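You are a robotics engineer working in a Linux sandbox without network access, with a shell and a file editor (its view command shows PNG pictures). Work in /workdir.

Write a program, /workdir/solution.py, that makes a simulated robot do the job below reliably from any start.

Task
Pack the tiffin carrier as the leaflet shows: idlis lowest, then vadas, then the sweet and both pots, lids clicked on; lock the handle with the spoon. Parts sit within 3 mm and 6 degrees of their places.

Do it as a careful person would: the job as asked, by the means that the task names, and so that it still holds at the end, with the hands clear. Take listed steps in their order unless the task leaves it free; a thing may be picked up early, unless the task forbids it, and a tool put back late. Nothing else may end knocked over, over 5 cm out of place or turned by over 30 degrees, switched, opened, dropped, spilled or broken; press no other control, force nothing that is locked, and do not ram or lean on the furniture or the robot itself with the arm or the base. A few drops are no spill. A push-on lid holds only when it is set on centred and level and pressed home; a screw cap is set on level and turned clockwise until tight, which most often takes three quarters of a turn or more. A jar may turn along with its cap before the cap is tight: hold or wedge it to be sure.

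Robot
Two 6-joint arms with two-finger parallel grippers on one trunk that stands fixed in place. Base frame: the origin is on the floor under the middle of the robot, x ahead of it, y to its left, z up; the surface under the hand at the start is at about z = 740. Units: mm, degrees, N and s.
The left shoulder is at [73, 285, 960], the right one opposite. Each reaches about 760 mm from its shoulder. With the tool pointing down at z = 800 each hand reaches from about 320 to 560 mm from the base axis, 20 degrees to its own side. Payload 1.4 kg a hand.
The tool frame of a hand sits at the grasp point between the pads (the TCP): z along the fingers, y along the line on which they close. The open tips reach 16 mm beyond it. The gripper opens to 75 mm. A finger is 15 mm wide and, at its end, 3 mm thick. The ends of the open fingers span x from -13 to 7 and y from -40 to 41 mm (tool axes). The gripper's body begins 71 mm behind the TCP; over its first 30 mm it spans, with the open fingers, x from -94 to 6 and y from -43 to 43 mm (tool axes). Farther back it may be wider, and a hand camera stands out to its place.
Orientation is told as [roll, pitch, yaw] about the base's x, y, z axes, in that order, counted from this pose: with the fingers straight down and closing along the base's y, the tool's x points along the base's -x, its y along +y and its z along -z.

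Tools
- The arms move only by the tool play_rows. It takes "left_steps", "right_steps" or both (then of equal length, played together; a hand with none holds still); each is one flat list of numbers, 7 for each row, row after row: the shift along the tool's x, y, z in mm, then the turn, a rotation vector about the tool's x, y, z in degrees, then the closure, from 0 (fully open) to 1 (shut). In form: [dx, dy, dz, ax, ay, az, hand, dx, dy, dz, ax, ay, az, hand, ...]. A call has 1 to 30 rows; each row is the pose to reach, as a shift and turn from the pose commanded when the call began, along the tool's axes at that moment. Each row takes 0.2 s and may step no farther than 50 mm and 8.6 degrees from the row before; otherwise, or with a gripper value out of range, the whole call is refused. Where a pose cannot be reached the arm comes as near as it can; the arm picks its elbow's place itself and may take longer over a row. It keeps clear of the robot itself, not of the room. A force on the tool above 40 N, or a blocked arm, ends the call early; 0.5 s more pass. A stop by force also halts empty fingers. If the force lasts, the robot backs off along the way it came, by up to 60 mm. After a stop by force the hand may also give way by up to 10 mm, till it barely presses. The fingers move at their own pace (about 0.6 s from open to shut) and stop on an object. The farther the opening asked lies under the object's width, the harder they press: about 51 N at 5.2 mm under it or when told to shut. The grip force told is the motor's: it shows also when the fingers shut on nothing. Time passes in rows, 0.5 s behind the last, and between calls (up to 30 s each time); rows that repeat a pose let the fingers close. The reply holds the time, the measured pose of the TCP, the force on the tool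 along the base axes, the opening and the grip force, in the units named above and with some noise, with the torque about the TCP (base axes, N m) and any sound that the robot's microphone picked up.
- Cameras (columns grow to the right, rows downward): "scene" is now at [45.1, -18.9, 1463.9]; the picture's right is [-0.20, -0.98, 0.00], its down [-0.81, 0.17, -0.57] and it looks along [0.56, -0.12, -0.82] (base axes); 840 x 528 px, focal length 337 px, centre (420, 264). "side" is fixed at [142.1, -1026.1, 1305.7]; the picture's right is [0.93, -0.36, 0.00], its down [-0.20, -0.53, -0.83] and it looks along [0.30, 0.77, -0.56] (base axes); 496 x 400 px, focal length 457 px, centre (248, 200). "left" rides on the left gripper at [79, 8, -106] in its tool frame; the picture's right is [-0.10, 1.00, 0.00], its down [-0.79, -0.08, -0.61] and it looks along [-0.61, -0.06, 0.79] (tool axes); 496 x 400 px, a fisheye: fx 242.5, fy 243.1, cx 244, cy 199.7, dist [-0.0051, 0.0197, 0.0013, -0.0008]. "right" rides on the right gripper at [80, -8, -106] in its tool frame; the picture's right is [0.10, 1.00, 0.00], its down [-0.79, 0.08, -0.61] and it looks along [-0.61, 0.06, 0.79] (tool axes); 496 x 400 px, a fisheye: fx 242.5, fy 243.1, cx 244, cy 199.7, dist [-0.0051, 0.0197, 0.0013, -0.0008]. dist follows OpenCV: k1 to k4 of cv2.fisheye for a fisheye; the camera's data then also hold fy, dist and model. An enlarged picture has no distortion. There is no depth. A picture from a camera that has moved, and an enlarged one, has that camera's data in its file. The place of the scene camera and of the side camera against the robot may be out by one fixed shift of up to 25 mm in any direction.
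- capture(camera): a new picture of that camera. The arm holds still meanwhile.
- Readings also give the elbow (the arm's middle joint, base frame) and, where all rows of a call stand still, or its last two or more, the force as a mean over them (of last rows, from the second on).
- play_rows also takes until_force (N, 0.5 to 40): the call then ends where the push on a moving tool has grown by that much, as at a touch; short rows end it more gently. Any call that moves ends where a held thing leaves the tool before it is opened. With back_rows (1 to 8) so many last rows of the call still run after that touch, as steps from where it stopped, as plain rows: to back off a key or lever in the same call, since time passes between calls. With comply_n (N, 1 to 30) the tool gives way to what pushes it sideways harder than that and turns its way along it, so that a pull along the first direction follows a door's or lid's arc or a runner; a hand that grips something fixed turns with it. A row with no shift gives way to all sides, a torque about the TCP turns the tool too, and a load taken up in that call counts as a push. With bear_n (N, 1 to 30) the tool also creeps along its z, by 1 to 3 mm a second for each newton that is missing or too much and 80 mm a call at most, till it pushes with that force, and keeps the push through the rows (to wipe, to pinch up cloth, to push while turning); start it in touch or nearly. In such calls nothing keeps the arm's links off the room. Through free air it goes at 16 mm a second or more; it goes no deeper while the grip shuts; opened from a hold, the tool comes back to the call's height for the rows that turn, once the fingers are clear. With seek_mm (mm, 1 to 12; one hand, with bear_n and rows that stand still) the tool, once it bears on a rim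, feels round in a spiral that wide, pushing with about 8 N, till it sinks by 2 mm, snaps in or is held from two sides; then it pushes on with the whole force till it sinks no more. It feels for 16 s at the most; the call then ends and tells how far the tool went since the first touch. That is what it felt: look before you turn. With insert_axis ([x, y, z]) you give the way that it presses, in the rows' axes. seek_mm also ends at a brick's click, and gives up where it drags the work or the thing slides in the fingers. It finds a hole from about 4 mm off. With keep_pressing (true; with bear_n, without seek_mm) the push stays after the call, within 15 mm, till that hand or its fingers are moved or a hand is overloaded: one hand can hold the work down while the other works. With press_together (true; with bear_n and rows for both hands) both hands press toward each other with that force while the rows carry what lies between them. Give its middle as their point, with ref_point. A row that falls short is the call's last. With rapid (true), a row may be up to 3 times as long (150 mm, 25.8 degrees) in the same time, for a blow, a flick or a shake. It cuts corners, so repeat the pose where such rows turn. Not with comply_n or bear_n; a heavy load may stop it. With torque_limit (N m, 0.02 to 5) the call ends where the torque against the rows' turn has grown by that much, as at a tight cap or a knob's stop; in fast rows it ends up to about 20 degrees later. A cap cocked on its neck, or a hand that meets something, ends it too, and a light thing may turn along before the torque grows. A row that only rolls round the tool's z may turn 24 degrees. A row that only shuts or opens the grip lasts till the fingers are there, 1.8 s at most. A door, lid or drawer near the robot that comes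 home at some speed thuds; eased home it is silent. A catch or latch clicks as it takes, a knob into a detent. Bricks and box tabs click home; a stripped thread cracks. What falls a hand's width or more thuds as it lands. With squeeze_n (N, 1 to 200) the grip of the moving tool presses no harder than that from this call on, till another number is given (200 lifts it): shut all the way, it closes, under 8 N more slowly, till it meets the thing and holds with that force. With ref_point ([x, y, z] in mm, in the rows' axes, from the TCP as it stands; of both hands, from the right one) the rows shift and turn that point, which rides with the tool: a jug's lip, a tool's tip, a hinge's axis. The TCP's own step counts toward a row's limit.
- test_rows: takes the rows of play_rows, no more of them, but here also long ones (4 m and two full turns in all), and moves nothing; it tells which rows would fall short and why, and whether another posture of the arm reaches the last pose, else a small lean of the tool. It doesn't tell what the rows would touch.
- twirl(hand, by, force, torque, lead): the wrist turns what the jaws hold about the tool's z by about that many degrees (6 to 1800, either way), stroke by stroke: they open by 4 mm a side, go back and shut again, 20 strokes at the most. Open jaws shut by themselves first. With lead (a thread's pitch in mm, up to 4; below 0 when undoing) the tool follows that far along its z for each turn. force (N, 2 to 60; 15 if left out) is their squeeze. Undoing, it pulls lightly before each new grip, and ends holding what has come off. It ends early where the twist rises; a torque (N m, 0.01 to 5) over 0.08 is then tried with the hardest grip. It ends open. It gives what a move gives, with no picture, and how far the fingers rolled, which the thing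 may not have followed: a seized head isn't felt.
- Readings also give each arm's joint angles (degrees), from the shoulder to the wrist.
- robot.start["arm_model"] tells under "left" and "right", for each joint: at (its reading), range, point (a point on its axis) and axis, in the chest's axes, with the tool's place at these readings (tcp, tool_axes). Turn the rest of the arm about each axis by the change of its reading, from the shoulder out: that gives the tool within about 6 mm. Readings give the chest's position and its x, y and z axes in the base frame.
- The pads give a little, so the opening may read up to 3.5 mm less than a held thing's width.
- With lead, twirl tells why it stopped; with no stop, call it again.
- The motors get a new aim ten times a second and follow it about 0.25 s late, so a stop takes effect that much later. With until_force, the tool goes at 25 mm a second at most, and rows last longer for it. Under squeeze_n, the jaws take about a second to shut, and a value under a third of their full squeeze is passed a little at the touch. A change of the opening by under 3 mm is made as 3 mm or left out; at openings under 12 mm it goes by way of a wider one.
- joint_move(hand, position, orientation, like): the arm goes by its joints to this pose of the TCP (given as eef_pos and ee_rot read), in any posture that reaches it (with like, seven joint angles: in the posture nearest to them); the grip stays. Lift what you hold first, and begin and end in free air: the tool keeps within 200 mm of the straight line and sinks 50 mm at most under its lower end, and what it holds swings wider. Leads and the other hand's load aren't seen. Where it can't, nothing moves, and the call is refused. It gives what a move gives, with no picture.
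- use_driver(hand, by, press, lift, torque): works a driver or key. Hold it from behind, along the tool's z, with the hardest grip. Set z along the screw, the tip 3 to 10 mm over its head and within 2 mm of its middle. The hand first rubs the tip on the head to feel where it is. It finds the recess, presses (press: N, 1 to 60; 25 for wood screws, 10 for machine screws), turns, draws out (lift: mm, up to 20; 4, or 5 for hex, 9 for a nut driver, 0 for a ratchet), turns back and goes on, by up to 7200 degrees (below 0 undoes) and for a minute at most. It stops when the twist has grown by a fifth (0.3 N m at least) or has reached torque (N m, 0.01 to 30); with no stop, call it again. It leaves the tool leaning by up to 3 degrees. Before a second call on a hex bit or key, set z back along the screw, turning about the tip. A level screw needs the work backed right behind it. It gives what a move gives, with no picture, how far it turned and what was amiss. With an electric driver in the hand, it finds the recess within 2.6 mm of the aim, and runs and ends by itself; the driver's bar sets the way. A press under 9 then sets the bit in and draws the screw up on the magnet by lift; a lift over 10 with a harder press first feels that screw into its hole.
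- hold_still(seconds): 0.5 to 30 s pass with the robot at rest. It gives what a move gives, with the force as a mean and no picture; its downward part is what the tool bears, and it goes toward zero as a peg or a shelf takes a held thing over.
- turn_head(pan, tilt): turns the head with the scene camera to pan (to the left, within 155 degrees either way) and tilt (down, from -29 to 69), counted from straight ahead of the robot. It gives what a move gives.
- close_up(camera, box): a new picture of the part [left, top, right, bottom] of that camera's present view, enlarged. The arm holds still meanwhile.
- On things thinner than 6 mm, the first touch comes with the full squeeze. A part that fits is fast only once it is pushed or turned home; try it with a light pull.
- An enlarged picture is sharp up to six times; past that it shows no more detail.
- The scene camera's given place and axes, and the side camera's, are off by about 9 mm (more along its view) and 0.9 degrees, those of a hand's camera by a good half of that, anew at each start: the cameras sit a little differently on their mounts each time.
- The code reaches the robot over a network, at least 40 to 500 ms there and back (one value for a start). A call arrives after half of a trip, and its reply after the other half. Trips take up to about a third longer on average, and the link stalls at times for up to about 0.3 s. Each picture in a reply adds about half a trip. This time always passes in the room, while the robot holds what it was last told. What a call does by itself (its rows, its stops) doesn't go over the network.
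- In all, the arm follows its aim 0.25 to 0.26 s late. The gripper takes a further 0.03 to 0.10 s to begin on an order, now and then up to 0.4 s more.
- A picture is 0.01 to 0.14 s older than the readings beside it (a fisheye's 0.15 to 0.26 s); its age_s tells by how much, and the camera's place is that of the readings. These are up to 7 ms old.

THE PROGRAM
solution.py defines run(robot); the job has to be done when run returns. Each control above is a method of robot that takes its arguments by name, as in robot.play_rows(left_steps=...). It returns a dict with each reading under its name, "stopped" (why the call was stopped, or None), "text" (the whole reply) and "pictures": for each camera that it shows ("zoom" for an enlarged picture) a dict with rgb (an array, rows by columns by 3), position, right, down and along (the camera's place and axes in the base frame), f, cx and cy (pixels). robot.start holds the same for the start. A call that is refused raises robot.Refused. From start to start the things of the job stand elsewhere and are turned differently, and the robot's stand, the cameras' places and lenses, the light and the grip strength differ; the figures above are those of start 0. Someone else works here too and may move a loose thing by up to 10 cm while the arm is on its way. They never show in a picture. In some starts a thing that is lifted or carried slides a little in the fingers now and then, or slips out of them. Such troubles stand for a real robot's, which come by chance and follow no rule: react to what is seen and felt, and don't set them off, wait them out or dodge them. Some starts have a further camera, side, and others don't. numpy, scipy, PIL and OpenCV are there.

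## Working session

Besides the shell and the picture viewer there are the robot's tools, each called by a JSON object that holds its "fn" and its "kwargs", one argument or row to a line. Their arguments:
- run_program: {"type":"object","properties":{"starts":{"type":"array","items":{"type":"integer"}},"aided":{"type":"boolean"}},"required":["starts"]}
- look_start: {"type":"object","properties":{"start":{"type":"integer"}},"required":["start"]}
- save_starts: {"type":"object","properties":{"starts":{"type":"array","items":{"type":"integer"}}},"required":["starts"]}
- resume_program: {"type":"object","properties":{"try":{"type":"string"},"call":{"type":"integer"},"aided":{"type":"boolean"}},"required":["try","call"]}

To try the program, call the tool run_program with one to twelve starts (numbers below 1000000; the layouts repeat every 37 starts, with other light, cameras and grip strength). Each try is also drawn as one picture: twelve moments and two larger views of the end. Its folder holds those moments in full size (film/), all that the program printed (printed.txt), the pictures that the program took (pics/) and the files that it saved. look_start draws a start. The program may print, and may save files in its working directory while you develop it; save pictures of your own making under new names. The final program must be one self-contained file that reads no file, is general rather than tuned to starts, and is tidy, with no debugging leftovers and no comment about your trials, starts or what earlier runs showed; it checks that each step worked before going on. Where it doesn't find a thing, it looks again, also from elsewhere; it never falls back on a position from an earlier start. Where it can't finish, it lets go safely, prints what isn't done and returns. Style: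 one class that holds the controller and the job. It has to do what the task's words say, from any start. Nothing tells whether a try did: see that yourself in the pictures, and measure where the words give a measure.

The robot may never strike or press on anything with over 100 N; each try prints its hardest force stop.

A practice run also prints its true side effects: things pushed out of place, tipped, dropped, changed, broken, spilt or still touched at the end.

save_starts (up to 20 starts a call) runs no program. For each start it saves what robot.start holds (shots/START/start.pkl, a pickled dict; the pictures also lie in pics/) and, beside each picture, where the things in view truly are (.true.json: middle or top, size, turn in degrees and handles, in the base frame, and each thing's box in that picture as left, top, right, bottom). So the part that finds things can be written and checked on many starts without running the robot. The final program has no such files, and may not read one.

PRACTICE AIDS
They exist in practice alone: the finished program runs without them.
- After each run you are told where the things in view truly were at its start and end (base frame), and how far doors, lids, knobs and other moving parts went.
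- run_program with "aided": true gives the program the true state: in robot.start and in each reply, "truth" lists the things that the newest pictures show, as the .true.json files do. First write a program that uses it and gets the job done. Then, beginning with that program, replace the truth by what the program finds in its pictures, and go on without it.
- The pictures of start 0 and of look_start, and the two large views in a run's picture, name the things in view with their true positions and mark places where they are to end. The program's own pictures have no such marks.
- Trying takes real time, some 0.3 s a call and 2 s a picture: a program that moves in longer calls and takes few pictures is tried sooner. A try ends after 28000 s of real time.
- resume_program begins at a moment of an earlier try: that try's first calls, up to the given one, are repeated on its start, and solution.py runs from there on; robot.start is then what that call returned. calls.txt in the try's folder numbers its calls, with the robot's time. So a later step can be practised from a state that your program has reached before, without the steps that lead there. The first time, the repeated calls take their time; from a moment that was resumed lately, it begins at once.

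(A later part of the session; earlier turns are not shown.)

```bash
cd /workdir; cat src/i_carry.py src/d_match.py
```

```text
    # ------------------------------------------------------------ choosing grips and places

    def hover(self, thing, grip):
        """How far above a grip the fingertips are well clear of the thing."""
        return min(thing.shape.height, 60 + grip[2, 3]) - moved(grip, [0, 0, 15])[2] + 24

    def opening(self, thing):
        """How wide the fingers go round a thing; in a tin there is little room."""
        return thing.shape.width + 7 if thing.parent is not None and thing.shape.pinch else thing.shape.opening

    def best_of(self, hand, thing, grip, poses, points, rises, gap):
        """Of these poses of a thing, the one in which a grip has most room: that room and the pose."""
        best = (-5.0, None)
        for T in sorted(poses, key=lambda T: abs(wrap(heading(-(T @ grip)[:, 0]) - heading(T[:3, 3] - SHOULDER[hand])))):
            own = moved(T, thing.shape.skin[::3]) if thing.shape.height > 45 else None
            room = self.room_along(hand, [raised(T @ grip, rises[0])], gap, points, own, best[0])
            if room > best[0]:
                room = min(room, self.room_along(hand, [raised(T @ grip, rise) for rise in rises[1:]], gap, points,
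                                                 None, best[0]))
            if room > best[0]:
                best = (room, T)
            if room > 14:
                break
        return best

    def ways_to_take(self, thing, ways, at=None):
        """Rates hands and grips for a thing as it lies, or as it would lie at another pose."""
        at = thing.pose if at is None else at
        points, rated = self.things_skin([thing], at[:3, 3]), []
        for way in ways:
            rise = self.hover(thing, way.grip)
            room, T = self.best_of(way.hand, thing, way.grip, [at @ S for S in turns_of(thing.shape)],
                                   points, (0, rise, rise / 2), self.opening(thing))
            if T is not None:
                rated.append(SimpleNamespace(**{**vars(way), "take_room": room, "symmetry": inverse(at) @ T}))
        return rated

    def ways_to_put(self, thing, ways, place, rise):
        """Rates hands and grips for setting a thing down at a place, coming from this high above; the best first."""
        points, rated = self.things_skin([thing], place[:3, 3]), []
        for way in ways:
            room, T = self.best_of(way.hand, thing, way.grip, [place @ S for S in turns_of(thing.shape)],
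                                   points, (0, rise, rise / 3, 2 * rise / 3), thing.shape.width + 6)
            if T is not None:
                rated.append(SimpleNamespace(**{**vars(way), "put_room": room, "place": T}))
        return sorted(rated, key=lambda way: -way.put_room)

    def tuned(self, thing, way, rise):
        """Searches round a way of setting down a round thing for the turn, lean and pad point with most room."""
        pinch, place, points = thing.shape.pinch, way.place, self.things_skin([thing], way.place[:3, 3])
        here = np.r_[0, to_polar(way.grip)[4:], 0]
        low, high = [-40, -10, -pinch.side, -pinch.play], [40, 50, pinch.side, pinch.play]
        for scale in (1, 1, 1, 0.5, 0.5):
            for trial in np.unique(np.clip(here + scale * np.array(list(product(
                    (-5, 0, 5), (-4, 0, 4), (-2, 0, 2), (-2, 0, 2)))), low, high), axis=0):
                T, grip = place @ pose(yaw=trial[0]), pinch.grip(*trial[1:])
                room = self.room_along(way.hand, [raised(T @ grip, rise * share) for share in (0, 1, 0.33, 0.67)],
                                       thing.shape.width + 6, points, floor=way.put_room + 0.1)
                if room > way.put_room + 0.1:
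                    here, way = trial, SimpleNamespace(hand=way.hand, grip=grip, place=T, put_room=room)
        return way

    @staticmethod
    def merit(way):
        """Room counts most; then an upright hand, whose camera sees more."""
        return (min(way.take_room, 8) + min(way.put_room, 12) + 0.1 * min(way.take_room, way.put_room, 20)
                - 0.03 * abs(lean(way.grip) - 160))

    @staticmethod
    def all_ways(grips, hands=HANDS):
        return [SimpleNamespace(hand=hand, grip=grip) for hand in hands for grip in grips]

    def keep_free(self):
        """Circles on the table that must stay free round the frame: its own, and that of the leaning hand."""
        spot = self.frame_place
        return [] if spot is None else [(spot[:3, 3], 66.0), (moved(spot, [0, -135, 0]), 35.0)]

    def spots(self, thing):
        """Free places on the table for a thing, those with most room round them and nearest to it first."""
        shape, space = thing.shape, self.view.space([other for other in self.things if other is not thing])
        spine = np.outer(np.linspace(-1, 1, 7), [shape.footprint[:, 0].max() - shape.breadth, 0, 0])
        zones, options = [] if thing is self.frame else self.keep_free(), []
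        for x, y in product(range(240, 660, 20), range(-600, 440, 20)):
            for yaw in range(0, shape.period or 1, 30) if space([x, y])[0] > shape.breadth + 14 else ():
                T = pose((x, y, TABLE), yaw=yaw)
                room = min([space(moved(T, spine)).min()] + [
                    np.linalg.norm((moved(T, spine) - centre)[:, :2], axis=1).min() - radius
                    for centre, radius in zones]) - shape.breadth
                if room > 14:
                    options.append((min(room, 45) - 0.08 * np.linalg.norm(T[:3, 3] - thing.position), T))
        return [T for _, T in sorted(options, key=lambda option: -option[0])]

    def way_to_table(self, thing, ways, wanted=()):
        """One of these ways, with a free spot to put the thing from which one of the wanted ways can take it."""
        for spot in self.spots(thing):
            if wanted and not any(way.take_room > 8 for way in self.ways_to_take(thing, wanted[:4], spot)):
                continue
            way = max(self.ways_to_put(thing, ways, spot, 40), key=self.merit, default=None)
            if way is not None and way.put_room > 8:
                return way
        raise Trouble(f"no free spot for the {thing.kind}")

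    def move_aside(self, thing, wanted=()):
        """Moves a thing to a free spot, from which one of the wanted ways can take it."""
        ways = sorted(self.ways_to_take(thing, self.all_ways(thing.shape.grips)), key=lambda way: -way.take_room)
        if not ways or ways[0].take_room < 3:
            self.pull_nearer(thing)
            return
        ways = [way for way in ways if way.take_room >= min(10, 0.7 * ways[0].take_room)]
        way = self.way_to_table(thing, ways[::1 + len(ways) // 10], wanted)
        if self.take(thing, way):
            self.put_on_table(way.hand, way.place)

    def fetch(self, thing, place, rise, hands=HANDS, grips=None):
        """Takes a thing up in a grip that suits its place, by way of the table if need be.

        Returns the hand, and the turn against its place with which the thing is to be set down.
        """
        for _ in range(7):
            spot = place()
            ways = self.ways_to_put(thing, self.all_ways(grips or thing.shape.grips, hands), spot, rise)
            if ways and thing.shape.pinch and ways[0].put_room < 9:
                firsts = ways[:2] + [way for way in ways[2:] if way.hand != ways[0].hand][:2] + ways[2:8:3]
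                ways = sorted(ways + [self.tuned(thing, way, rise) for way in firsts], key=lambda way: -way.put_room)
            if not ways or ways[0].put_room < 1:
                raise Trouble(f"no grip suits the {thing.kind}'s place")
            ways = [way for way in ways if way.put_room >= min(9, 0.75 * ways[0].put_room)]
            way = max(self.ways_to_take(thing, ways), key=self.merit, default=None)
            if way is None or way.take_room < (3 if thing.parent is None else 1):
                self.move_aside(thing, ways)
            elif self.take(thing, way):
                return way.hand, inverse(spot) @ way.place
        raise Trouble(f"could not take up the {thing.kind}")

    # ------------------------------------------------------------ taking and putting

    def shut_on(self, hand, thing):
        """Shuts the fingers on a thing; returns whether they hold it."""
        arm, shape = self.arms[hand], thing.shape
        if shape.squeeze > SOFT:
            self.set_gap(hand, 0, squeeze_n=shape.squeeze)
            return shape.least_gap < arm.gap < shape.width + 5
        # A squeeze limit is passed at the touch; an opening just under the food's width is not.
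        for under in np.arange(1.2, 8, 0.8):
            self.set_gap(hand, shape.width - under, squeeze_n=200)
            if self.reply[hand + "_finger_force"] > 1.6:
                return arm.gap < shape.width + 2
            self.set_gap(hand, shape.width + 3.5)
        return False

    def grasp(self, thing, way):
        """Grips a thing; returns False, knowing anew where it lies, if that did not work."""
        hand, arm = way.hand, self.arms[way.hand]
        self.make_way(hand)
        self.world.rename(thing, way.symmetry)
        planned, rise = thing.pose @ way.grip, self.hover(thing, way.grip)
        goal = lambda height: raised(thing.pose @ way.grip, height)
        self.set_gap(hand, self.opening(thing))
        self.travel(hand, goal(rise))
        if not self.look_at(hand, thing) and thing.parent is None:
            self.find_again(thing)
            return False
        if strayed(goal(0), planned) > 14:
            return False
        self.reach(hand, goal(rise), within=6)
        self.reach(hand, goal(20), within=2)
        self.look_at(hand, thing)
        self.reach(hand, goal(20), within=4)
        self.reach(hand, goal(0), 1.0 if thing.shape.pinch else 1.4, step=5)
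        if not self.shut_on(hand, thing):
            self.set_gap(hand, self.opening(thing))
            self.glide(hand, raised(arm.pose, rise))
            self.world.loosen(thing, [6, 6, 0.2, 0.1, 0.1, 6])
            return False
        self.world.attach(thing, arm)
        self.held[hand] = thing
        self.world.loosen(thing, [1.2, 1.2, 0.6, 1.5, 1.5, 1.5])
        self.world.constrain(arm, thing, way.grip, [self.FREE, 0.5] + [self.FREE] * 4)
        return True

    def take(self, thing, way):
        if not self.grasp(thing, way):
            return False
        self.lift_clear(way.hand)
        self.look_at_load(way.hand)
        return True

    def lift_clear(self, hand):
        """Draws the hand straight up; a load between the uprights until it is above what it was set on."""
        arm, load, height = self.arms[hand], self.held[hand], 30.0
        if load not in (None, self.frame) and np.linalg.norm((load.position - self.frame.position)[:2]) < 60:
            top = TABLE + UPRIGHT_TOP if load.shape.radius > 50 else self.tins[-1].position[2] + TIN_HEIGHT
            height = max(top + 15 - load.position[2], 5)
        self.glide(hand, raised(arm.pose, height), step=6)

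    def look_at_load(self, hand):
        """Measures how a thing sits in the fingers, unless the camera has a tin's rim edge-on."""
        thing = self.held[hand]
        if thing.kind != "tin" or lean(thing.local) > 143:
            self.world.loosen(thing, [0.5] * 6)
            self.look_at(hand, thing)

    def tool_for(self, hand, place):
        """Where the tool has to be for its load to be at a place."""
        return place @ inverse(self.held[hand].local)

    def release(self, hand, rise, extra=6.0):
        """Opens the fingers a little and draws the hand straight up."""
        arm, width = self.arms[hand], self.held[hand].shape.width
        self.let_go(hand)
        self.set_gap(hand, max(arm.gap, width) + extra)
        start = arm.pose
        self.play(hand, [raised(start, height) for height in np.r_[2:13:3, 18:rise:8, rise]])

    def put_on_table(self, hand, place):
        thing = self.held[hand]
        self.travel(hand, raised(self.tool_for(hand, place), 35))
        self.look_at_load(hand)
        self.reach(hand, raised(self.tool_for(hand, place), 7), within=2)
        self.glide(hand, raised(self.tool_for(hand, place), -2.5), step=2)
        self.release(hand, self.hover(thing, inverse(thing.local)), 14)
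        self.world.loosen(thing, [2, 2, 3, 3, 3, 2])
        self.stand(thing)
        if not self.look_at(hand, thing):
            self.find_again(thing)

    def pull_nearer(self, thing):
        """Drags a tin by the inside of its rim, or the lid by its top, toward the nearer shoulder."""
        if thing.kind not in ("tin", "lid") or thing.parent is not None:
            raise Trouble(f"the {thing.kind} is out of reach")
        hand = min(HANDS, key=lambda hand: np.linalg.norm(thing.position - SHOULDER[hand]))
        radius, height, pad, press = (54, TIN_HEIGHT, (6.5, 0), 0) if thing.kind == "tin" else (40, 7.5, (6.5, 15), 6)
        outward, points = heading(thing.position - SHOULDER[hand]), self.things_skin([thing], thing.position)
        space = self.view.space([other for other in self.things if other is not thing])
        touch = lambda way, tilt: grip(thing.position + radius * way + height * UP, pad, outward, tilt)
        options = []
        for off, length, tilt in product(range(-45, 46, 15), (30, 50, 70, 90), (40, 44, 48, 52, 56)):
            way = -along(outward + off)
            if space(thing.position + np.outer(np.linspace(10, length, 8), way)).min() > thing.shape.breadth + 5:
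                stroke = [raised(touch(way, tilt), 35)] + [shifted(touch(way, tilt), far * way) for far in (0, length / 2, length)]
                room = self.room_along(hand, stroke, 0, points)
                if room > 2:
                    options.append((length * np.cos(off * DEG) + 3 * min(room, 12) - 0.2 * abs(off), way, length, tilt))
        if not options:
            raise Trouble(f"the {thing.kind} is out of reach")
        _, way, length, tilt = max(options, key=lambda option: option[0])
        self.make_way(hand)
        self.set_gap(hand, 0, squeeze_n=10)
        planned = touch(way, tilt)
        self.travel(hand, raised(planned, 35))
        if not self.look_at(hand, thing):
            self.find_again(thing)
        elif strayed(touch(way, tilt), planned) < 14:
            self.reach(hand, raised(touch(way, tilt), 20), within=3)
            start = raised(touch(way, tilt), -press)
            self.reach(hand, start, within=press + 2, step=4, tries=3)
            self.glide(hand, shifted(start, length * way), step=5)
            self.glide(hand, raised(shifted(start, (length - 3) * way), 45))
            self.world.rename(thing, pose(inverse(thing.pose)[:3, :3] @ (length * way)))
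            self.world.loosen(thing, [8, 8, 0, 0, 0, 3])
            if not self.look_at(hand, thing):
                self.find_again(thing)


# ---------------------------------------------------------------- matching outlines to pictures

def smoothed(picture):
    return dict(picture, image=cv2.GaussianBlur(picture["rgb"].astype(np.float32), (0, 0), 0.8))


def outline_points(shape, eye, count):
    """Points on a shape's outline as seen from eye: places, tangents, outward ways, tones, weights."""
    edges = shape.edges
    facing = (unit(eye - edges[:, :3]) * edges[:, 9:12]).sum(1)
    rows = [edges[(facing > 0.1) | ~edges[:, 9:12].any(1)]]
    for corners, tone, weight in shape.bodies:
        rays = corners - eye
        sight = unit(rays.mean(0))
        across = unit(np.cross(sight, (0.3, 0.5, 0.1)))
        flat = np.c_[rays @ across, rays @ np.cross(sight, across)] / np.maximum(rays @ sight, 1)[:, None]
        ring = corners[cv2.convexHull((flat * 1000).astype(np.float32), returnPoints=False)[:, 0]]
        ends = np.roll(ring, -1, axis=0)
        outward = unit(np.cross(ends - ring, ring - eye))
        outward *= np.sign(((ring - corners.mean(0)) * outward).sum(1))[:, None]
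        rows.append(np.c_[ring, ends, outward, np.tile(np.r_[0, 0, 0, tone, weight], (len(ring), 1))])
    rows = np.vstack(rows)
    if not len(rows):
        rows = edges
    ways = rows[:, 3:6] - rows[:, :3]
    lengths = np.linalg.norm(np.cross(ways, unit(rows[:, :3] - eye)), axis=1) * rows[:, 15] + 1e-6
    total = np.cumsum(lengths)
    at = (np.arange(count) + 0.5) / count * total[-1]
    i = np.searchsorted(total, at)
    share = 1 - (total[i] - at) / lengths[i]
    return np.c_[rows[i, :3] + share[:, None] * ways[i], unit(ways[i]), rows[i, 6:9], rows[i, 12:]]


def hides(solids, points):
    """Which of the solids (an array of half-space sets) stands before which point, all in a camera's axes."""
    solids = np.reshape(solids, (-1, PLANES, 4)).astype(np.float32)
    slope = (solids[..., :3].reshape(-1, 3) @ points.T.astype(np.float32)).reshape(-1, PLANES, len(points)) + 1e-6
    cut = -solids[..., 3:] / slope
    enters, leaves = np.where(slope < 0, cut, 0).max(1), np.where(slope > 0, cut, 1).min(1)
    return np.minimum(leaves, 1 - 3 / np.linalg.norm(points, axis=1)) > enters


def outline_in_view(lens, shape, T, solids, count):
    """The visible outline of a shape at pose T in the camera's axes; solids are in these axes too."""
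    rows = outline_points(shape, inverse(T)[:3, 3], count)
    points = moved(T, rows[:, :3])
    pixels = project(lens, points)
    height, width = lens["rgb"].shape[:2]
    seen = (pixels > 3).all(1) & (pixels < (width - 3, height - 3)).all(1) & (points[:, 2] > 15)
    if lens.get("model") == "fisheye":
        seen &= np.hypot(pixels[:, 0] - lens["cx"], pixels[:, 1] - lens["cy"]) < 1.08 * lens["f"]
    seen &= ~hides(solids, points).any(0)
    rows, points, pixels = rows[seen], points[seen], pixels[seen]
    slopes = np.stack([project(lens, points + 0.01 * axis) - pixels for axis in T[:3, :3].T], 2) * 100
    tangents = unit(np.einsum("nij,nj->ni", slopes, rows[:, 3:6]))
    normals = tangents[:, ::-1] * [1, -1]
    normals *= np.where(np.einsum("ni,nij,nj->n", normals, slopes, rows[:, 6:9]) < 0, -1, 1)[:, None]
    motion = np.concatenate([slopes, np.cross(rows[:, None, :3], slopes) * DEG], 2)
    return SimpleNamespace(points=rows[:, :3], pixels=pixels, normals=normals, tangents=tangents,
                           tones=rows[:, 9:12], off_tone=shape.off_tone, motion=motion, share=len(rows) / count,
                           jacobian=np.einsum("ni,nij->nj", normals, motion),
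                           scale=lens["f"] / np.linalg.norm(points, axis=1).mean() if len(rows) else 1.0)


def contrasts(fall, line, pick=slice(None)):
    """How much the colour falls off (fall is (n, m, 3)) as expected and in any way, each with its worth."""
    tones = line.tones[pick]
    return ((np.einsum("nmc,nc->nm", fall, tones), 1.0),
            (0.5 * np.linalg.norm(fall, axis=2), np.where(tones.any(1), line.off_tone, 1.0)[:, None]))


def edge_candidates(image, line, reach, keep=4):
    """For each outline point the best edges along its normal: their offsets and strengths."""
    offsets = np.arange(-reach - 2, reach + 3.0)
    rays = line.pixels[:, None] + offsets[None, :, None] * line.normals[:, None]
    profile = sum(sample(image, rays + k * line.tangents[:, None]) for k in (-1.5, 0, 1.5)) / 3
    strength, fine = 0, 0
    for g, worth in contrasts(-np.gradient(profile, axis=1), line):
        before, here, after = g[:, 1:-3], g[:, 2:-2], g[:, 3:-1]
        peak = worth * ((here >= before) & (here > after) & (here > 0.8)) * here ** 2 / (here ** 2 + 12.0)
        shift = 0.5 * (after - before) / np.maximum(2 * here - before - after, 1e-6)
        strength, fine = np.maximum(peak, strength), np.where(peak > strength, offsets[2:-2] + shift, fine)
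    best = np.argsort(-strength * (1.5 - np.abs(fine) / (reach + 1)), axis=1)[:, :keep]
    return np.take_along_axis(fine, best, 1), np.take_along_axis(strength, best, 1)


def likely_shifts(image, line, spread, keep):
    """Shifts of the whole outline in the picture, within three sigmas, where it fits best."""
    reach = 3 * np.sqrt(np.linalg.eigvalsh(spread)[-1])
    step = max(1.5, reach / 16)
    steps = np.arange(-np.ceil(reach / step), np.ceil(reach / step) + 1) * step
    shifts = np.stack(np.meshgrid(steps, steps), 2).reshape(-1, 2)
    smooth = cv2.GaussianBlur(image, (0, 0), 0.4 * step)
    pick = slice(None, None, max(1, len(line.pixels) // 90))
    at, across = line.pixels[pick, None] + shifts, 0.6 * step * line.normals[pick, None]
    fall = sample(smooth, at - across) - sample(smooth, at + across)
    score = np.max([worth * g / (np.abs(g) + 12) for g, worth in contrasts(fall, line, pick)], axis=0).mean(0)
    score -= 0.006 * np.einsum("ni,ij,nj->n", shifts, np.linalg.inv(spread), shifts)
    grid = score.reshape(len(steps), -1)
    peaks = np.flatnonzero(grid == ndimage.maximum_filter(grid, 3))
    peaks = peaks[np.argsort(-score[peaks])][:keep]
    return shifts[peaks], step


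def refine(lens, shape, T, prior, solids, change, width, count):
    """Fits a small change of the pose T to the edges, from a first guess that is good to width pixels.

    A seventh unknown lets the whole outline grow a little, as glare and shade make it do.
    """
    stiffness = np.linalg.inv(np.pad(prior, (0, 1)) + np.diag([0] * 6 + [shape.growth ** 2]))
    change = np.r_[change, 0]
    for stage in range(3):
        line = outline_in_view(lens, shape, T @ from_vector(change), solids, count)
        if len(line.pixels) < 12:
            return None
        finest = max(0.7, 0.22 * line.scale)
        width = max(width, finest)
        offsets, strengths = edge_candidates(lens["image"], line, int(2.5 * width + 3))
        noise = (0.4 + 0.16 * line.scale) ** 2 * max(1, len(offsets) / 16)
        start, J = change * ([1] * 6 + [0]), np.c_[line.jacobian, np.full(len(offsets), line.scale)]
        for sigma in np.geomspace(width, finest if stage == 2 else max(finest, width / 2.5), 7):
            misses = offsets - (J @ (change - start))[:, None]
            odds = strengths * np.exp(-0.5 * (misses / sigma) ** 2)
            shares = odds / (odds.sum(1, keepdims=True) + 0.15)
            H = (J.T * shares.sum(1)) @ J / noise
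            change = change + np.linalg.solve(H + stiffness, J.T @ (shares * misses).sum(1) / noise - stiffness @ change)
        width = sigma
    support = (strengths * np.exp(-0.5 * (misses / (1.5 * finest)) ** 2)).max(1)
    return SimpleNamespace(change=change[:6], score=support.mean(), line=line, support=support,
                           information=H[:6, :6] - np.outer(H[6, :6], H[6, :6]) / (H[6, 6] + stiffness[6, 6]),
                           surprise=change @ stiffness @ change)


def glance(lens, shape, T):
    """How well a shape fits just as it is posed."""
    line = outline_in_view(lens, shape, T, (), 220)
    if len(line.pixels) < 12:
        return 0.0
    offsets, strengths = edge_candidates(lens["image"], line, int(3 * line.scale) + 2)
    return (strengths * np.exp(-0.5 * (offsets / (0.5 + line.scale)) ** 2)).max(1).mean()


def match(lens, shape, T, prior, solids, count=220):
    """The best fit of a shape near the pose T (camera's axes), given that pose's covariance."""
    if len(solids):
        outline = moved(T, outline_points(shape, inverse(T)[:3, 3], 60)[:, :3])
        solids = solids[hides(solids - [0, 0, 0, 6], outline).any(1)]
    line = outline_in_view(lens, shape, T, solids, count)
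    if len(line.pixels) < 12:
        return None
    motion = line.motion.mean(0)
    spread = motion @ prior @ motion.T + 0.5 * np.eye(2)
    gain = prior @ motion.T @ np.linalg.inv(spread)
    rest = np.einsum("ni,ij,nj->n", line.jacobian, prior - gain @ motion @ prior, line.jacobian)
    shifts, step = likely_shifts(lens["image"], line, spread, 3)
    width = min(np.sqrt(rest.mean() + 0.5 * step ** 2), 14)
    fits = [refine(lens, shape, T, prior, solids, gain @ shift, width, count) for shift in shifts]
    return max(filter(None, fits), key=lambda fit: fit.score - 0.006 * fit.surprise, default=None)
```

```bash
cd /workdir; cat src/b_shapes.py | head -90; cat src/f_world.py; cat dev/debug.py; cat dev/go.py
```

```text
# ---------------------------------------------------------------- shapes
# A part's origin lies under its middle. Its outline is what the cameras match: fixed edges, and
# convex "bodies" whose silhouette depends on the view. Its solids are what hides and collides.

PLANES = 22
# Colour directions in which a thing stands out against what lies round it.
BRIGHT, DARK, BLUE, ORANGE, YELLOW, EITHER = map(np.array, (
    (0.1, 0.4, 0.5), (-0.6, -0.3, -0.1), (-0.6, 0.0, 0.6), (0.8, -0.5, -0.3), (0.5, 0.6, -0.6), (0.0, 0.0, 0.0)))


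def circle(radius, z, count=40, centre=(0, 0), stretch=1.0):
    angles = np.arange(count) * 2 * np.pi / count
    return np.c_[centre[0] + stretch * radius * np.cos(angles), centre[1] + radius * np.sin(angles),
                 np.full(count, float(z))]


def lathe(profile, count=40):
    return np.vstack([circle(radius, z, count) for radius, z in profile])


def cushion(radius, height, shoulder):
    """Profile of a round cake; shoulder is the share of the radius that curves."""
    angles = np.linspace(-1, 1, 13) * np.pi / 2
    return list(zip(radius * (1 - shoulder + shoulder * np.cos(angles)), height / 2 * (1 + np.sin(angles))))


def box(xs, ys, zs):
    return np.array(list(product(xs, ys, zs)), float)


def rectangle(x0, x1, y0, y1, z):
    return np.array([[x0, y0, z], [x1, y0, z], [x1, y1, z], [x0, y1, z]], float)


def face(corners, tone=BRIGHT, normal=UP, hole=False, skip=(), weight=1.0):
    """Edges round a flat convex face, as rows: start, end, outward, facing, tone, weight."""
    corners = np.asarray(corners, float)
    ends = np.roll(corners, -1, axis=0)
    outward = unit(np.cross(ends - corners, normal))
    outward *= np.sign(((corners - corners.mean(0)) * outward).sum(1))[:, None] * (-1 if hole else 1)
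    rows = np.c_[corners, ends, outward, np.tile(np.r_[normal, tone, weight], (len(corners), 1))]
    return np.delete(rows, list(skip), axis=0)


def half_turned(rows):
    """Points or edges, turned by half a turn about z."""
    signs = np.r_[np.tile([-1, -1, 1], 4), 1, 1, 1, 1]
    return rows * signs[:rows.shape[1]]


def both_ends(items):
    return items + [half_turned(item) for item in items]


def wall(inner, outer, z0, z1, count=20):
    rings = [circle(r, z, count) for r in (inner, outer) for z in (z0, z1)]
    return [np.array([ring[(i + k) % count] for ring in rings for k in (0, 1)]) for i in range(count)]


def planes_of(corners):
    """A convex solid as a fixed number of half-spaces."""
    return np.resize(np.unique(ConvexHull(corners).equations.round(3), axis=0), (PLANES, 4))


def skin_of(corners, step=4.0):
    """Points all over a convex solid's surface."""
    points = []
    for a, b, c in corners[ConvexHull(corners).simplices]:
        n = int(max(np.linalg.norm(b - a), np.linalg.norm(c - a), np.linalg.norm(c - b)) / step) + 1
        u, v = np.tril_indices(n + 1)
        points.append(a + np.outer(u - v, b - a) / n + np.outer(v, c - a) / n)
    points = np.vstack([corners] + points)
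    return points[np.unique((points / (0.6 * step)).round(), axis=0, return_index=True)[1]]


def moved_planes(T, planes):
    normals = planes[..., :3] @ T[:3, :3].T
    return np.concatenate([normals, (planes[..., 3] - normals @ T[:3, 3])[..., None]], -1)


# ---------------------------------------------------------------- the gripper, in the tool's axes
# One finger is given with its pad at y = 0; the other is its mirror image.

FINGER_SECTIONS = [box((back, 6.5), (0, thick), (z,)) for z, back, thick in (
    (15, -5.4, 2.8), (-11.6, -28.8, 7.6), (-26, -41, 13.6), (-40, -57, 19.5), (-50, -95, 22.5), (-68, -95, 24))]
FINGER = [np.vstack(pair) for pair in zip(FINGER_SECTIONS, FINGER_SECTIONS[1:])]
PALM = [box((-94, 6), (-43, 43), (-68, -84)), box((-94, -72), (-20, 20), (-83, -105)),
        np.vstack([circle(29, z, 12, (-44, 0)) for z in (-83, -205)])]


# ---------------------------------------------------------------- what is known, and how well

class Body:
    """Something with a pose that is known against its parent (None: the robot's base)."""
    size = 6

    def __init__(self, local, parent=None, kind=None):
        self.local, self.parent, self.kind, self.shape = local, parent, kind, SHAPES.get(kind)
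        self.slots = None

    @property
    def pose(self):
        return self.local if self.parent is None else self.parent.pose @ self.local

    @property
    def position(self):
        return self.pose[:3, 3]

    def motions(self):
        return twists(self.pose)

    def correct(self, change):
        self.local = trued(self.local @ from_vector(change))


class Arm(Body):
    """A tool whose joints are off their readings by a lasting and a passing error each."""
    size = 12
    OFFSET = np.array([1.0, 2.2, 2.4, 2.7, 1.5, 2.0])
    PLAY = np.array([0.15, 0.15, 0.12, 0.2, 0.2, 0.15])
    PLAY_RANGE, PLAY_STROKE = 150.0, 30.0

    def __init__(self, shoulder):
        super().__init__(np.eye(4), shoulder)
        self.errors, self.read, self.gap = np.zeros(12), np.zeros(6), FULL_GAP

    @property
    def offsets(self):
        return self.errors[:6] + self.errors[6:]

    def motions(self):
        _, points, axes = arm_chain(self.read + self.offsets)
        return twists(self.parent.pose) @ np.tile(np.c_[np.cross(points, axes) * DEG, axes].T, 2)

    def correct(self, change=0.0):
        self.errors += change
        self.local = arm_chain(self.read + self.offsets)[0]


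class Estimate:
    """One Kalman filter over the arms' errors, the cameras' mounts and the poses of all things."""

    def __init__(self):
        self.bodies, self.covariance = [], np.zeros((0, 0))

    def add(self, body, sigmas):
        body.slots = slice(len(self.covariance), len(self.covariance) + body.size)
        self.covariance = np.pad(self.covariance, (0, body.size))
        self.bodies.append(body)
        self.loosen(body, sigmas)
        return body

    def loosen(self, body, sigmas):
        self.covariance[body.slots, body.slots] += np.diag(np.square(sigmas, dtype=float))

    def jacobian(self, body, against):
        """How the state moves a body against another one, in the first body's axes."""
        J = np.zeros((6, len(self.covariance)))
        for link, sign in ((body, 1), (against, -1)):
            while link is not None:
                J[:, link.slots] += sign * link.motions()
                link = link.parent
        return twists(inverse(body.pose)) @ J

    def spread(self, body, against):
        J = self.jacobian(body, against)
        return J @ self.covariance @ J.T + 1e-6 * np.eye(6)

    def update(self, body, against, change, information):
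        """Takes in that the body's pose against the other is best changed so, by this much evidence."""
        link, spread = self.covariance @ self.jacobian(body, against).T, self.spread(body, against)
        step = link @ np.linalg.solve(spread, change)
        self.covariance -= link @ np.linalg.solve(np.eye(6) + information @ spread, information) @ link.T
        self.covariance = (self.covariance + self.covariance.T) / 2
        for each in self.bodies:
            each.correct(step[each.slots])

    def constrain(self, body, against, local, sigmas):
        """Takes in that the body has about this pose against the other."""
        information, spread = np.diag(1 / np.square(sigmas, dtype=float)), self.spread(body, against)
        miss = to_vector(inverse(body.pose) @ (local if against is None else against.pose @ local))
        self.update(body, against, np.linalg.solve(np.eye(6) + spread @ information, spread @ information @ miss),
                    information)

    def transform(self, slots, rows):
        self.covariance[slots] = rows @ self.covariance
        self.covariance[:, slots] = self.covariance @ rows.T

    def put(self, body, local, sigmas, parent=None):
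        """Forgets what was known of the body and starts anew from this pose."""
        self.covariance[body.slots] = self.covariance[:, body.slots] = 0
        body.local, body.parent = local, parent
        self.loosen(body, sigmas)

    def rename(self, body, symmetry):
        """Counts a symmetric body's pose from other axes."""
        self.transform(body.slots, twists(inverse(symmetry)) @ np.eye(len(self.covariance))[body.slots])
        body.local = body.local @ symmetry

    def attach(self, body, parent):
        """From now on the body moves with this parent."""
        self.transform(body.slots, self.jacobian(body, parent))
        body.local, body.parent = body.pose if parent is None else inverse(parent.pose) @ body.pose, parent

    def move_arm(self, arm, read):
        """New joint readings: the farther the joints went, the more their passing errors change."""
        keep = np.exp(-np.abs(read - arm.read).sum() / arm.PLAY_RANGE - np.abs(read - arm.read) / arm.PLAY_STROKE)
        keep = np.r_[np.ones(6), keep]
        self.transform(arm.slots, np.eye(len(self.covariance))[arm.slots] * keep[:, None])
        self.loosen(arm, np.r_[np.zeros(6), arm.PLAY] * np.sqrt(1 - keep ** 2))
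        arm.read, arm.errors = read, arm.errors * keep
        arm.correct()
exec(open('/workdir/dev/core.py').read())
import traceback, builtins
_log=[None]
def print(*a,**k):
    if _log[0] is None: builtins.print(*a,**k)
    else: k.pop('file',None); k['flush']=True; builtins.print(*a,file=_log[0],**k)
_TI=Trouble.__init__
def _ti(s,*a):
    _TI(s,*a)
    if _log[0] is not None: print('   TROUBLE',a[0],'@','/'.join(f.name for f in traceback.extract_stack()[-7:-1]))
Trouble.__init__=_ti
_match=match; LAST=[None,0]
def match(*a,**k):
    LAST[0]=_match(*a,**k); LAST[1]+=1; return LAST[0]
class Counter:
    """counts calls, keeps the newest truth"""
    def __init__(s,robot,n=0): s.r=robot; s.n=n; s.start=robot.start; s.Refused=robot.Refused; s.truth=robot.start.get('truth'); s.t=0; s.pics=0
    def __getattr__(s,name):
        f=getattr(s.r,name)
        def g(**k):
            s.n+=1
            r=f(**k)
            if r.get('truth'): s.truth=r['truth']
            s.t=r.get('time',s.t)
            if r.get('stopped'): print(f'   #{s.n} STOPPED {name}:',r['stopped'])
            for line in r.get('text','').split('\n'):
                if any(w in line.lower() for w in ('sound','click','thud','heard','left the','slip','slid')): print(f'   #{s.n} TEXT',line[:300])
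            return r
        return g
def fmt(a,p=1): return '['+' '.join(f'{x:.{p}f}' for x in np.ravel(a))+']'
class Debug(TiffinPacker):
    def name(s,b):
        if b.kind is None: return 'fingers'
        return b.kind+str([t for t in s.things if t.kind==b.kind].index(b))
    def picture(s,camera,*a,**k):
        lens=super().picture(camera,*a,**k); lens['n']=s.robot.n; lens['over']=np.clip(lens['rgb'].astype(float),0,255).astype(np.uint8).copy(); return lens
    def measure(s,camera,lens,body,shape,screens,*a,**k):
        LAST[0]=None; sp=np.sqrt(np.diag(s.world.spread(body,s.cameras[camera])))
        Tc=inverse(s.cameras[camera].pose)@body.pose; pr=s.world.spread(body,s.cameras[camera]); LAST[1]=0
        r=super().measure(camera,lens,body,shape,screens,*a,**k); f=r or LAST[0]
        if f is not None and body.kind:
            os.makedirs('dbg',exist_ok=True); fn=f"dbg/{lens['n']}.pkl"
            with open(fn,'ab') as fh:
                if fh.tell()==0: pickle.dump({**{k:v for k,v in lens.items() if k not in('rgb','image','over')},'png':cv2.imencode('.png',lens['rgb'])[1]},fh)
                pickle.dump(dict(kind=body.kind,T=Tc,prior=pr,screens=np.float32(screens),after=inverse(s.cameras[camera].pose)@body.pose,ok=r is not None,camera=camera),fh)
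        if f is not None:
            print(f"      ~{lens['n']} {camera[0]} {s.name(body)} {'ok' if r else 'REJ'}{LAST[1]} sc {f.score:.2f} sh {f.line.share:.2f} su {f.surprise:.0f} ch {fmt(f.change)} pr {fmt(sp[:3])}")
            if 'over' in lens:
                draw(lens['over'],f,r is not None); os.makedirs('dbg',exist_ok=True)
                Image.fromarray(lens['over']).save(f"dbg/{lens['n']}.jpg",quality=90)
        return r
    def note(s,*a):
        print(f'   #{s.robot.n} NOTE',*[fmt(x,2) if isinstance(x,np.ndarray) else (f'{x:.2f}' if isinstance(x,float) else x) for x in a],flush=True)
    def reach(s,hand,T,*a,**k):
        n=s.robot.n; m0=s.miss(hand,T); r=super().reach(hand,T,*a,**k)
        if s.robot.n>n: print(f'      #{s.robot.n} reach {hand} {m0:.1f}>{r:.1f} in {s.robot.n-n} off {fmt((T-s.arms[hand].pose)[:3,3])} lead {fmt(s.lead[hand])} F {fmt(s.reply[hand+"_wrist_force"])}')
        return r
    def set_gap(s,hand,gap,**o):
        super().set_gap(hand,gap,**o); print(f"      #{s.robot.n} gap {hand} {gap:.0f} {o} -> {s.arms[hand].gap} F {s.reply[hand+'_finger_force']}")
    def take(s,thing,way):
        P=to_polar(way.grip); print(f"  #{s.robot.n} TAKE {s.name(thing)} {way.hand} tilt {P[4]:.0f} side {P[5]:.0f} room {way.take_room:.0f}/{way.put_room:.0f} at {fmt(thing.position,0)}",flush=True)
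        r=super().take(thing,way); print(f"  #{s.robot.n} taken {r}"+(f" in hand off {fmt(to_vector(inverse(inverse(way.grip))@thing.local))}" if r else ''),flush=True); return r
    def travel(s,hand,goal,**k):
        n=s.robot.n; super().travel(hand,goal,**k); print(f"      #{s.robot.n} travel {hand} to {fmt(to_polar(shifted(goal,-SHOULDER[hand])),0)} miss {s.miss(hand,goal):.1f}")
    def report(s,rel=True):
        T=s.robot.truth or []
        f=[t for t in T if t['name']=='tiffin frame']
        for t in s.things:
            c=[x for x in T if KIND.get(x['name'])==t.kind]
            mid=moved(t.pose,[0,0,t.shape.height/2]); d=''
            if c:
                x=min(c,key=lambda x:np.linalg.norm(np.array(x['centre'])-mid)); e=mid-np.array(x['centre'])
                if np.linalg.norm(e)<60: d=fmt(e)+(f" yaw {wrap(heading(t.pose[:,0])-x['yaw'],min(t.shape.period,180)):.1f}" if t.shape.period else '')
            print('     ',s.name(t),fmt(t.position),f'{heading(t.pose[:,0]):.0f}',d)
        for h in HANDS: print('     ',h,'offsets',fmt(s.arms[h].errors[:6]),'shoulder',fmt(to_vector(s.arms[h].parent.local)-np.r_[SHOULDER[h],0,0,0]),'cam',fmt(to_vector(inverse(s.mounts[h])@s.cameras[h].local)))
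    def in_frame(s):
        T=s.robot.truth or []; f=[t for t in T if t['name']=='tiffin frame']
        if not f: return
        yaw=heading(s.frame.pose[:,0]); yaw+=wrap(f[0]['yaw']-yaw,180)
        F=inverse(pose(np.r_[f[0]['centre'][:2],TABLE],yaw=yaw))
        print('   TRUE in frame:',' '.join(f"{KIND.get(t['name'],t['name'])}{fmt(moved(F,t['centre']))}y{wrap(t['yaw']-yaw,180):.0f}t{t['tilt']:.0f}" for t in T if np.linalg.norm(moved(F,t['centre'])[:2])<70))
    def recover(s):
        s.nrec=getattr(s,'nrec',0)+1; print(f'  #{s.robot.n} RECOVER {s.nrec}'); pickle.dump((s.robot.n,-1,s),open(f'ckrec{s.nrec}.pkl','wb')); s.in_frame(); super().recover()
    def __getstate__(s):
        return {k:v for k,v in s.__dict__.items() if k not in ('robot','fields')}
def _body_state(s): return {k:v for k,v in s.__dict__.items() if k!='shape'}
def _body_set(s,d): s.__dict__.update(d); s.shape=SHAPES.get(s.kind)
Body.__getstate__=_body_state; Body.__setstate__=_body_set
import types
_mod=types.ModuleType('tiffin_dev'); sys.modules['tiffin_dev']=_mod
for _c in (Body,Arm,Estimate,PlanView,Debug): _c.__module__='tiffin_dev'; setattr(_mod,_c.__name__,_c)
def load(path,robot=None):
    n,k,J=pickle.load(open(path,'rb')); J.fields=DistanceField(FINGER,1.5),DistanceField(PALM+CAMERA_ARM,3.0)
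    for a in ('frame_place','current','fallen'): J.__dict__.setdefault(a,None)
    J.__dict__.setdefault('push_error',np.zeros(3))
    if robot is not None: J.robot=Counter(robot,n)
    return k,J
def debug_run(robot,resume=None,until=99,extra=None,tries=5,nofood=(),foodonly=()):
    Debug.TRIES=tries; me=int(os.getcwd().split('start')[-1].split('_')[0])
    if me in foodonly: until=11
    _log[0]=open('log.txt','w')
    first,J=(0,Debug(Counter(robot))) if resume is None else load('/workdir/runs/'+resume,robot)
    t0=time.time()
    try:
        for k,(name,step) in enumerate(J.steps()):
            if k<first or (me in nofood and k in (4,5,6,8,9,10)): continue
            pickle.dump((J.robot.n,k,J),open(f'ck{k}.pkl','wb'))
            if k>=until: break
            print(f'STEP {k} {name} call {J.robot.n} t {J.robot.t:.0f} real {time.time()-t0:.0f} cpu {time.process_time():.0f}',flush=True)
            if not J.attempt(name,step): raise RuntimeError('gave up at '+name)
            if k<2: J.report()
            else: J.in_frame()
        print(f'END call {J.robot.n} t {J.robot.t:.0f} real {time.time()-t0:.0f}')
        if extra: extra(J)
    except Exception as e:
        print(traceback.format_exc()); builtins.print('FAILED',repr(e)); pickle.dump((J.robot.n,-1,J),open('ckfail.pkl','wb'))
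# usage: go.py [RUN K] [until=N] [extra=code file]
import sys,pickle,glob
a=[x for x in sys.argv[1:] if '=' not in x]; kw=dict(x.split('=') for x in sys.argv[1:] if '=' in x)
res=None
if a:
    d=glob.glob(f'/workdir/runs/{a[0]}*')[0].split('/')[-1]; res=f'{d}/ck{a[1]}.pkl'
    import re
    for l in open(f'/workdir/runs/{d}/log.txt'):
        m=re.match(r'(STEP %s .*call|END call) (\d+)'%a[1],l)
        if m: print('resume',d,'call',m.group(2)); break
ex=open('/workdir/dev/'+kw['extra']).read() if 'extra' in kw else 'extra=None'
open('/workdir/solution.py','w').write(f"exec(open('/workdir/dev/debug.py').read())\n{ex}\ndef run(robot): debug_run(robot,{res!r},{kw.get('until',99)},extra,{kw.get('tries',5)},[{kw.get('nofood','')}],[{kw.get('foodonly','')}])\n")
```

```bash
cd /workdir; cat dev/dumps.py; cat dev/t_match.py; cat dev/see.py; cat dev/lg; grep -n "LEAD_LIMIT\|SHAKE\|JOINT_LOW\|JOINT_HIGH" src/a_geometry.py src/b_shapes.py
```

```text
exec(open('/workdir/dev/core.py').read())
def load_dump(f):
    out=[]
    with open(f,'rb') as fh:
        lens=pickle.load(fh); lens['rgb']=cv2.imdecode(lens.pop('png'),1)
        while True:
            try: out.append(pickle.load(fh))
            except EOFError: break
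    return smoothed(lens),out
def dumps(pat,kind=None,camera=None):
    for f in sorted(glob.glob(f'/workdir/runs/{pat}*/dbg/*.pkl'),key=lambda f:(f.split('/')[-3],int(f.split('/')[-1][:-4]))):
        lens,ms=load_dump(f)
        for m in ms:
            if (kind is None or m['kind']==kind) and (camera is None or m['camera'] in camera): yield f.split('/')[-3][4:]+'/'+f.split('/')[-1][:-4],lens,m
def crop(im,fit,pad=25,size=330):
    lo=np.maximum(fit.line.pixels.min(0)-pad,0); hi=fit.line.pixels.max(0)+pad; c=(lo+hi)/2; h=max((hi-lo).max()/2,40)
    M=np.array([[size/2/h,0,size/2-c[0]*size/2/h],[0,size/2/h,size/2-c[1]*size/2/h]])
    o=cv2.warpAffine(im,M,(size,size),flags=cv2.INTER_CUBIC)
    return o,M
def overlay(lens,fit,size=330,dots=True):
    o,M=crop(lens['rgb'],fit,size=size)
    if dots:
        for u,s in list(zip((fit.line.pixels-.5)@M[:,:2].T+M[:,2],fit.support))[::2]:
            cv2.circle(o,(int(u[0]*8),int(u[1]*8)),7,(0,255,0) if s>.4 else (255,0,255),-1,cv2.LINE_AA,3)
    return o
exec(open('/workdir/dev/dumps.py').read())
import copy
def variant(kind,**k):
    s=copy.copy(SHAPES[kind]); s.__dict__.update(k); return s
def evaluate(D,shape,sig,n=4):
    rng=np.random.default_rng(0); out=[]
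    for name,lens,m in D:
        r=[];sc=[]
        for i in range(n):
            T=m['after']@from_vector(rng.normal(size=6)*sig); f=match(lens,shape,T,np.diag(np.square(sig))*1.5,m['screens'])
            if f is None: continue
            P=T@from_vector(f.change); c=moved(P,[0,0,shape.height*.7]); u=unit(m['after'][:3,3]); a=unit(np.cross(u,[0,1,0])); r.append(np.r_[np.array([c@a,c@np.cross(u,a)])*np.linalg.norm(m['after'][:3,3])/np.linalg.norm(c),c@u,to_vector(inverse(m['after'])@P)[5]]); sc.append(f.score)
        if len(r)>2: out.append(np.r_[np.mean(sc),np.linalg.norm(np.std(r,0)[:2]),np.std(r,0)[2:]])
    o=np.array(out); return 'n %d score %s lateral %s depth %s yaw %s'%(len(o),*[np.percentile(o[:,i],p) for i,p in enumerate(((10,50),(50,90),(50,90),(50,90)))])
import sys,glob,os
from PIL import Image,ImageDraw
d=glob.glob(f'/workdir/runs/{sys.argv[1]}*')[0]; ns=[]
have=sorted(int(os.path.basename(f)[:-4]) for f in glob.glob(d+'/dbg/*.jpg'))
cols=4; sc=1.
for a in sys.argv[2:]:
    if a[0]=='c': cols=int(a[1:])
    elif a[0]=='s': sc=float(a[1:])
    elif '-' in a: lo,hi=map(int,a.split('-')); ns+=[n for n in have if lo<=n<=hi]
    else: ns.append(int(a))
ims=[Image.open(f'{d}/dbg/{n}.jpg') for n in ns]
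ims=[i.resize((int(i.width*sc),int(i.height*sc)),Image.LANCZOS) for i in ims]
w=max(i.width for i in ims);h=max(i.height for i in ims);cols=min(cols,len(ims))
M=Image.new('RGB',(w*cols,h*((len(ims)+cols-1)//cols)))
for k,(n,i) in enumerate(zip(ns,ims)):
    ImageDraw.Draw(i).text((3,3),str(n),fill=(255,255,0)); M.paste(i,((k%cols)*w,(k//cols)*h))
M.save('/tmp/m.png'); print(ns)
#!/bin/sh
# compact log: dev/lg RUNDIRPREFIX [from-step] [to-step]
for d in /workdir/runs/$1*; do echo "== $(basename $d)"; awk -v s="${2:-0}" -v e="${3:-99}" '/^STEP/{on=($2>=s && $2<=e)} on' $d/log.txt | grep -v -E '^      (~|#)|^      [a-z]+[0-9]? |^  File|^    [a-z ~^]|^Traceback|^$|TEXT stopped in|^the [a-z ]*.*: |^RuntimeError' | sed -E 's/ @ .*attempt\// @/; s/STOPPED play_rows: stopped in row ([0-9]+) \([a-z ]*\): (.{18}).*/STOP r\1 \2/; s/ frame\[-?0.0 -?0.0 93.0\]y-?0t0//; s/^ +//; s/NOTE //; s/in hand off //' | cut -c1-${W:-200}; done
src/a_geometry.py:103:JOINT_LOW = np.array([-140.0, -88.0, FOREARM_BEND + 7, -80.0, -88.0, -118.0])
src/a_geometry.py:104:JOINT_HIGH = np.array([140.0, 118.0, 175.0, 80.0, 88.0, 118.0])
src/a_geometry.py:105:LEAD_LIMIT = np.array([3, 3, 7, 2, 2, 2])
src/a_geometry.py:106:SHAKE = np.outer([1, -0.8, 0.6, -0.45, 0.3, -0.15, 0], [0.4, 1.2, -0.8, 0.5, -0.5, 0.5])
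src/a_geometry.py:140:    return min((q - JOINT_LOW).min(), (JOINT_HIGH - q).min())
```

```bash
cd /workdir; W=230 dev/lg 023_start10 11 | head -120
```

```text
== 023_start10
STEP 11 the top tin call 350 t 667 real 979 cpu 79
#350 TAKE tin1 left tilt 32 side 0 room 39/19 at [555 200 740]
#365 taken True [-0.5 -1.1 0.3 -1.2 -0.8 0.2]
#401 seat [0.08 0.19 -0.01]
#405 tin off [-0.65 -0.48 -0.04 -0.19 -0.29 -0.60]
TRUE in frame: tin[-1.4 0.0 30.0]y0t0 tin[-1.4 0.0 76.0]y0t0 tin[-0.7 -0.7 122.0]y0t0
STEP 12 the sweet call 405 t 782 real 1129 cpu 88
#405 TAKE laddoo0 left tilt 44 side 0 room 18/7 at [318 -88 740]
#415 STOP r6 the held thing lef
TROUBLE the laddoo slipped out of the fingers @ take/lift_clear/glide/play/send/check_hold
#415 RECOVER 2
TRUE in frame: tin[-1.4 0.0 30.0]y0t0 tin[-1.4 0.0 76.0]y0t0 tin[-0.7 -0.7 122.0]y0t0
#442 TAKE laddoo0 left tilt 44 side 0 room 19/7 at [316 -85 740]
#454 taken True [-1.4 0.2 -2.0 0.2 0.3 -0.0]
#455 STOP r18 the held thing lef
#475 seat [1.12 -1.35 3.57]
#479 laddoo off [1.54 3.15 0.00]
#479 TAKE laddoo0 right tilt 42 side 0 room 3/7 at [462 -103 839]
#495 taken True [0.3 -0.2 0.2 -0.2 -0.2 -0.3]
#516 seat [0.02 0.92 0.96]
#521 laddoo off [-0.65 -3.09 0.00]
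#521 TAKE laddoo0 left tilt 44 side 0 room 5/7 at [458 -96 839]
#534 STOP r2 the held thing lef
#537 taken True [-0.2 0.1 -0.1 0.1 -0.2 0.2]
#556 seat [-0.41 -1.29 1.35]
#560 laddoo off [0.65 -0.10 0.00]
TRUE in frame: tin[-1.4 0.0 30.0]y0t0 tin[-1.4 0.0 76.0]y0t0 tin[-0.7 0.7 122.0]y-0t0 laddoo[0.3 29.0 120.0]y-36t0
STEP 13 the first pot call 560 t 1116 real 1596 cpu 129
#560 TAKE pot0 right tilt 42 side 0 room 23/9 at [361 -287 740]
#573 taken True [0.8 0.2 0.4 0.2 -0.9 0.2]
#593 seat [2.04 1.66 2.36]
#597 pot off [-5.70 2.54 0.00]
#597 TAKE pot0 right tilt 40 side 0 room 5/8 at [452 -48 839]
#607 taken True [-0.3 0.3 -1.0 0.5 0.1 0.2]
#624 seat [1.43 0.06 1.62]
#628 pot off [0.46 2.35 0.00]
#628 TAKE pot0 right tilt 42 side 0 room 7/8 at [448 -52 839]
#638 taken True [0.1 0.4 -0.8 0.6 0.1 0.4]
#656 seat [1.17 0.95 1.86]
#660 pot off [-0.49 0.33 0.00]
TRUE in frame: tin[-1.4 0.0 30.0]y0t0 tin[-1.4 0.0 76.0]y0t0 tin[-0.7 0.7 122.0]y0t0 pot[-25.3 -14.0 117.0]y-18t0 laddoo[0.3 29.0 120.0]y-36t0
STEP 14 the second pot call 660 t 1345 real 1937 cpu 152
#660 TAKE pot1 right tilt 10 side 0 room 31/5 at [457 -636 740]
#673 taken True [2.8 0.2 2.3 0.1 0.1 0.2]
#690 seat [0.38 0.08 0.92]
#694 pot off [-0.58 -0.12 0.00]
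TRUE in frame: tin[-1.4 0.0 30.0]y0t0 tin[-1.4 0.0 76.0]y0t0 tin[-0.7 0.7 122.0]y0t0 pot[25.7 -14.3 117.0]y36t0 pot[-25.3 -14.0 117.0]y-18t0 laddoo[0.3 29.0 120.0]y-36t0
STEP 15 the first pot's lid call 694 t 1425 real 2035 cpu 159
#694 TAKE cap0 right tilt 38 side 0 room 15/5 at [385 -183 740]
#705 taken True [-2.9 -0.0 -2.7 0.4 -0.0 0.3]
TROUBLE the tin is not where it was @cap_pot/set_in/lower/watch
#723 RECOVER 3
TRUE in frame: frame[0.0 0.0 95.0]y0t2 tin[0.8 0.6 32.0]y0t2 tin[-0.6 0.8 78.0]y0t2 tin[-2.0 1.0 124.0]y0t2 pot[24.8 -15.4 119.0]y36t2 pot[-25.8 -13.8 118.0]y-18t2 laddoo[-1.2 28.8 122.0]y-35t2
TROUBLE no free spot for the cap @recover/recover/empty_hand/way_to_table
#724 RECOVER 4
TRUE in frame: tin[-1.4 0.2 30.0]y0t0 tin[-1.4 0.2 76.0]y0t0 tin[-1.4 0.2 122.0]y0t0 pot[25.3 -15.2 117.0]y36t0 pot[-25.5 -14.2 117.0]y-18t0 laddoo[-0.7 28.8 120.0]y-36t0
TROUBLE no free spot for the cap @recover/recover/empty_hand/way_to_table
```

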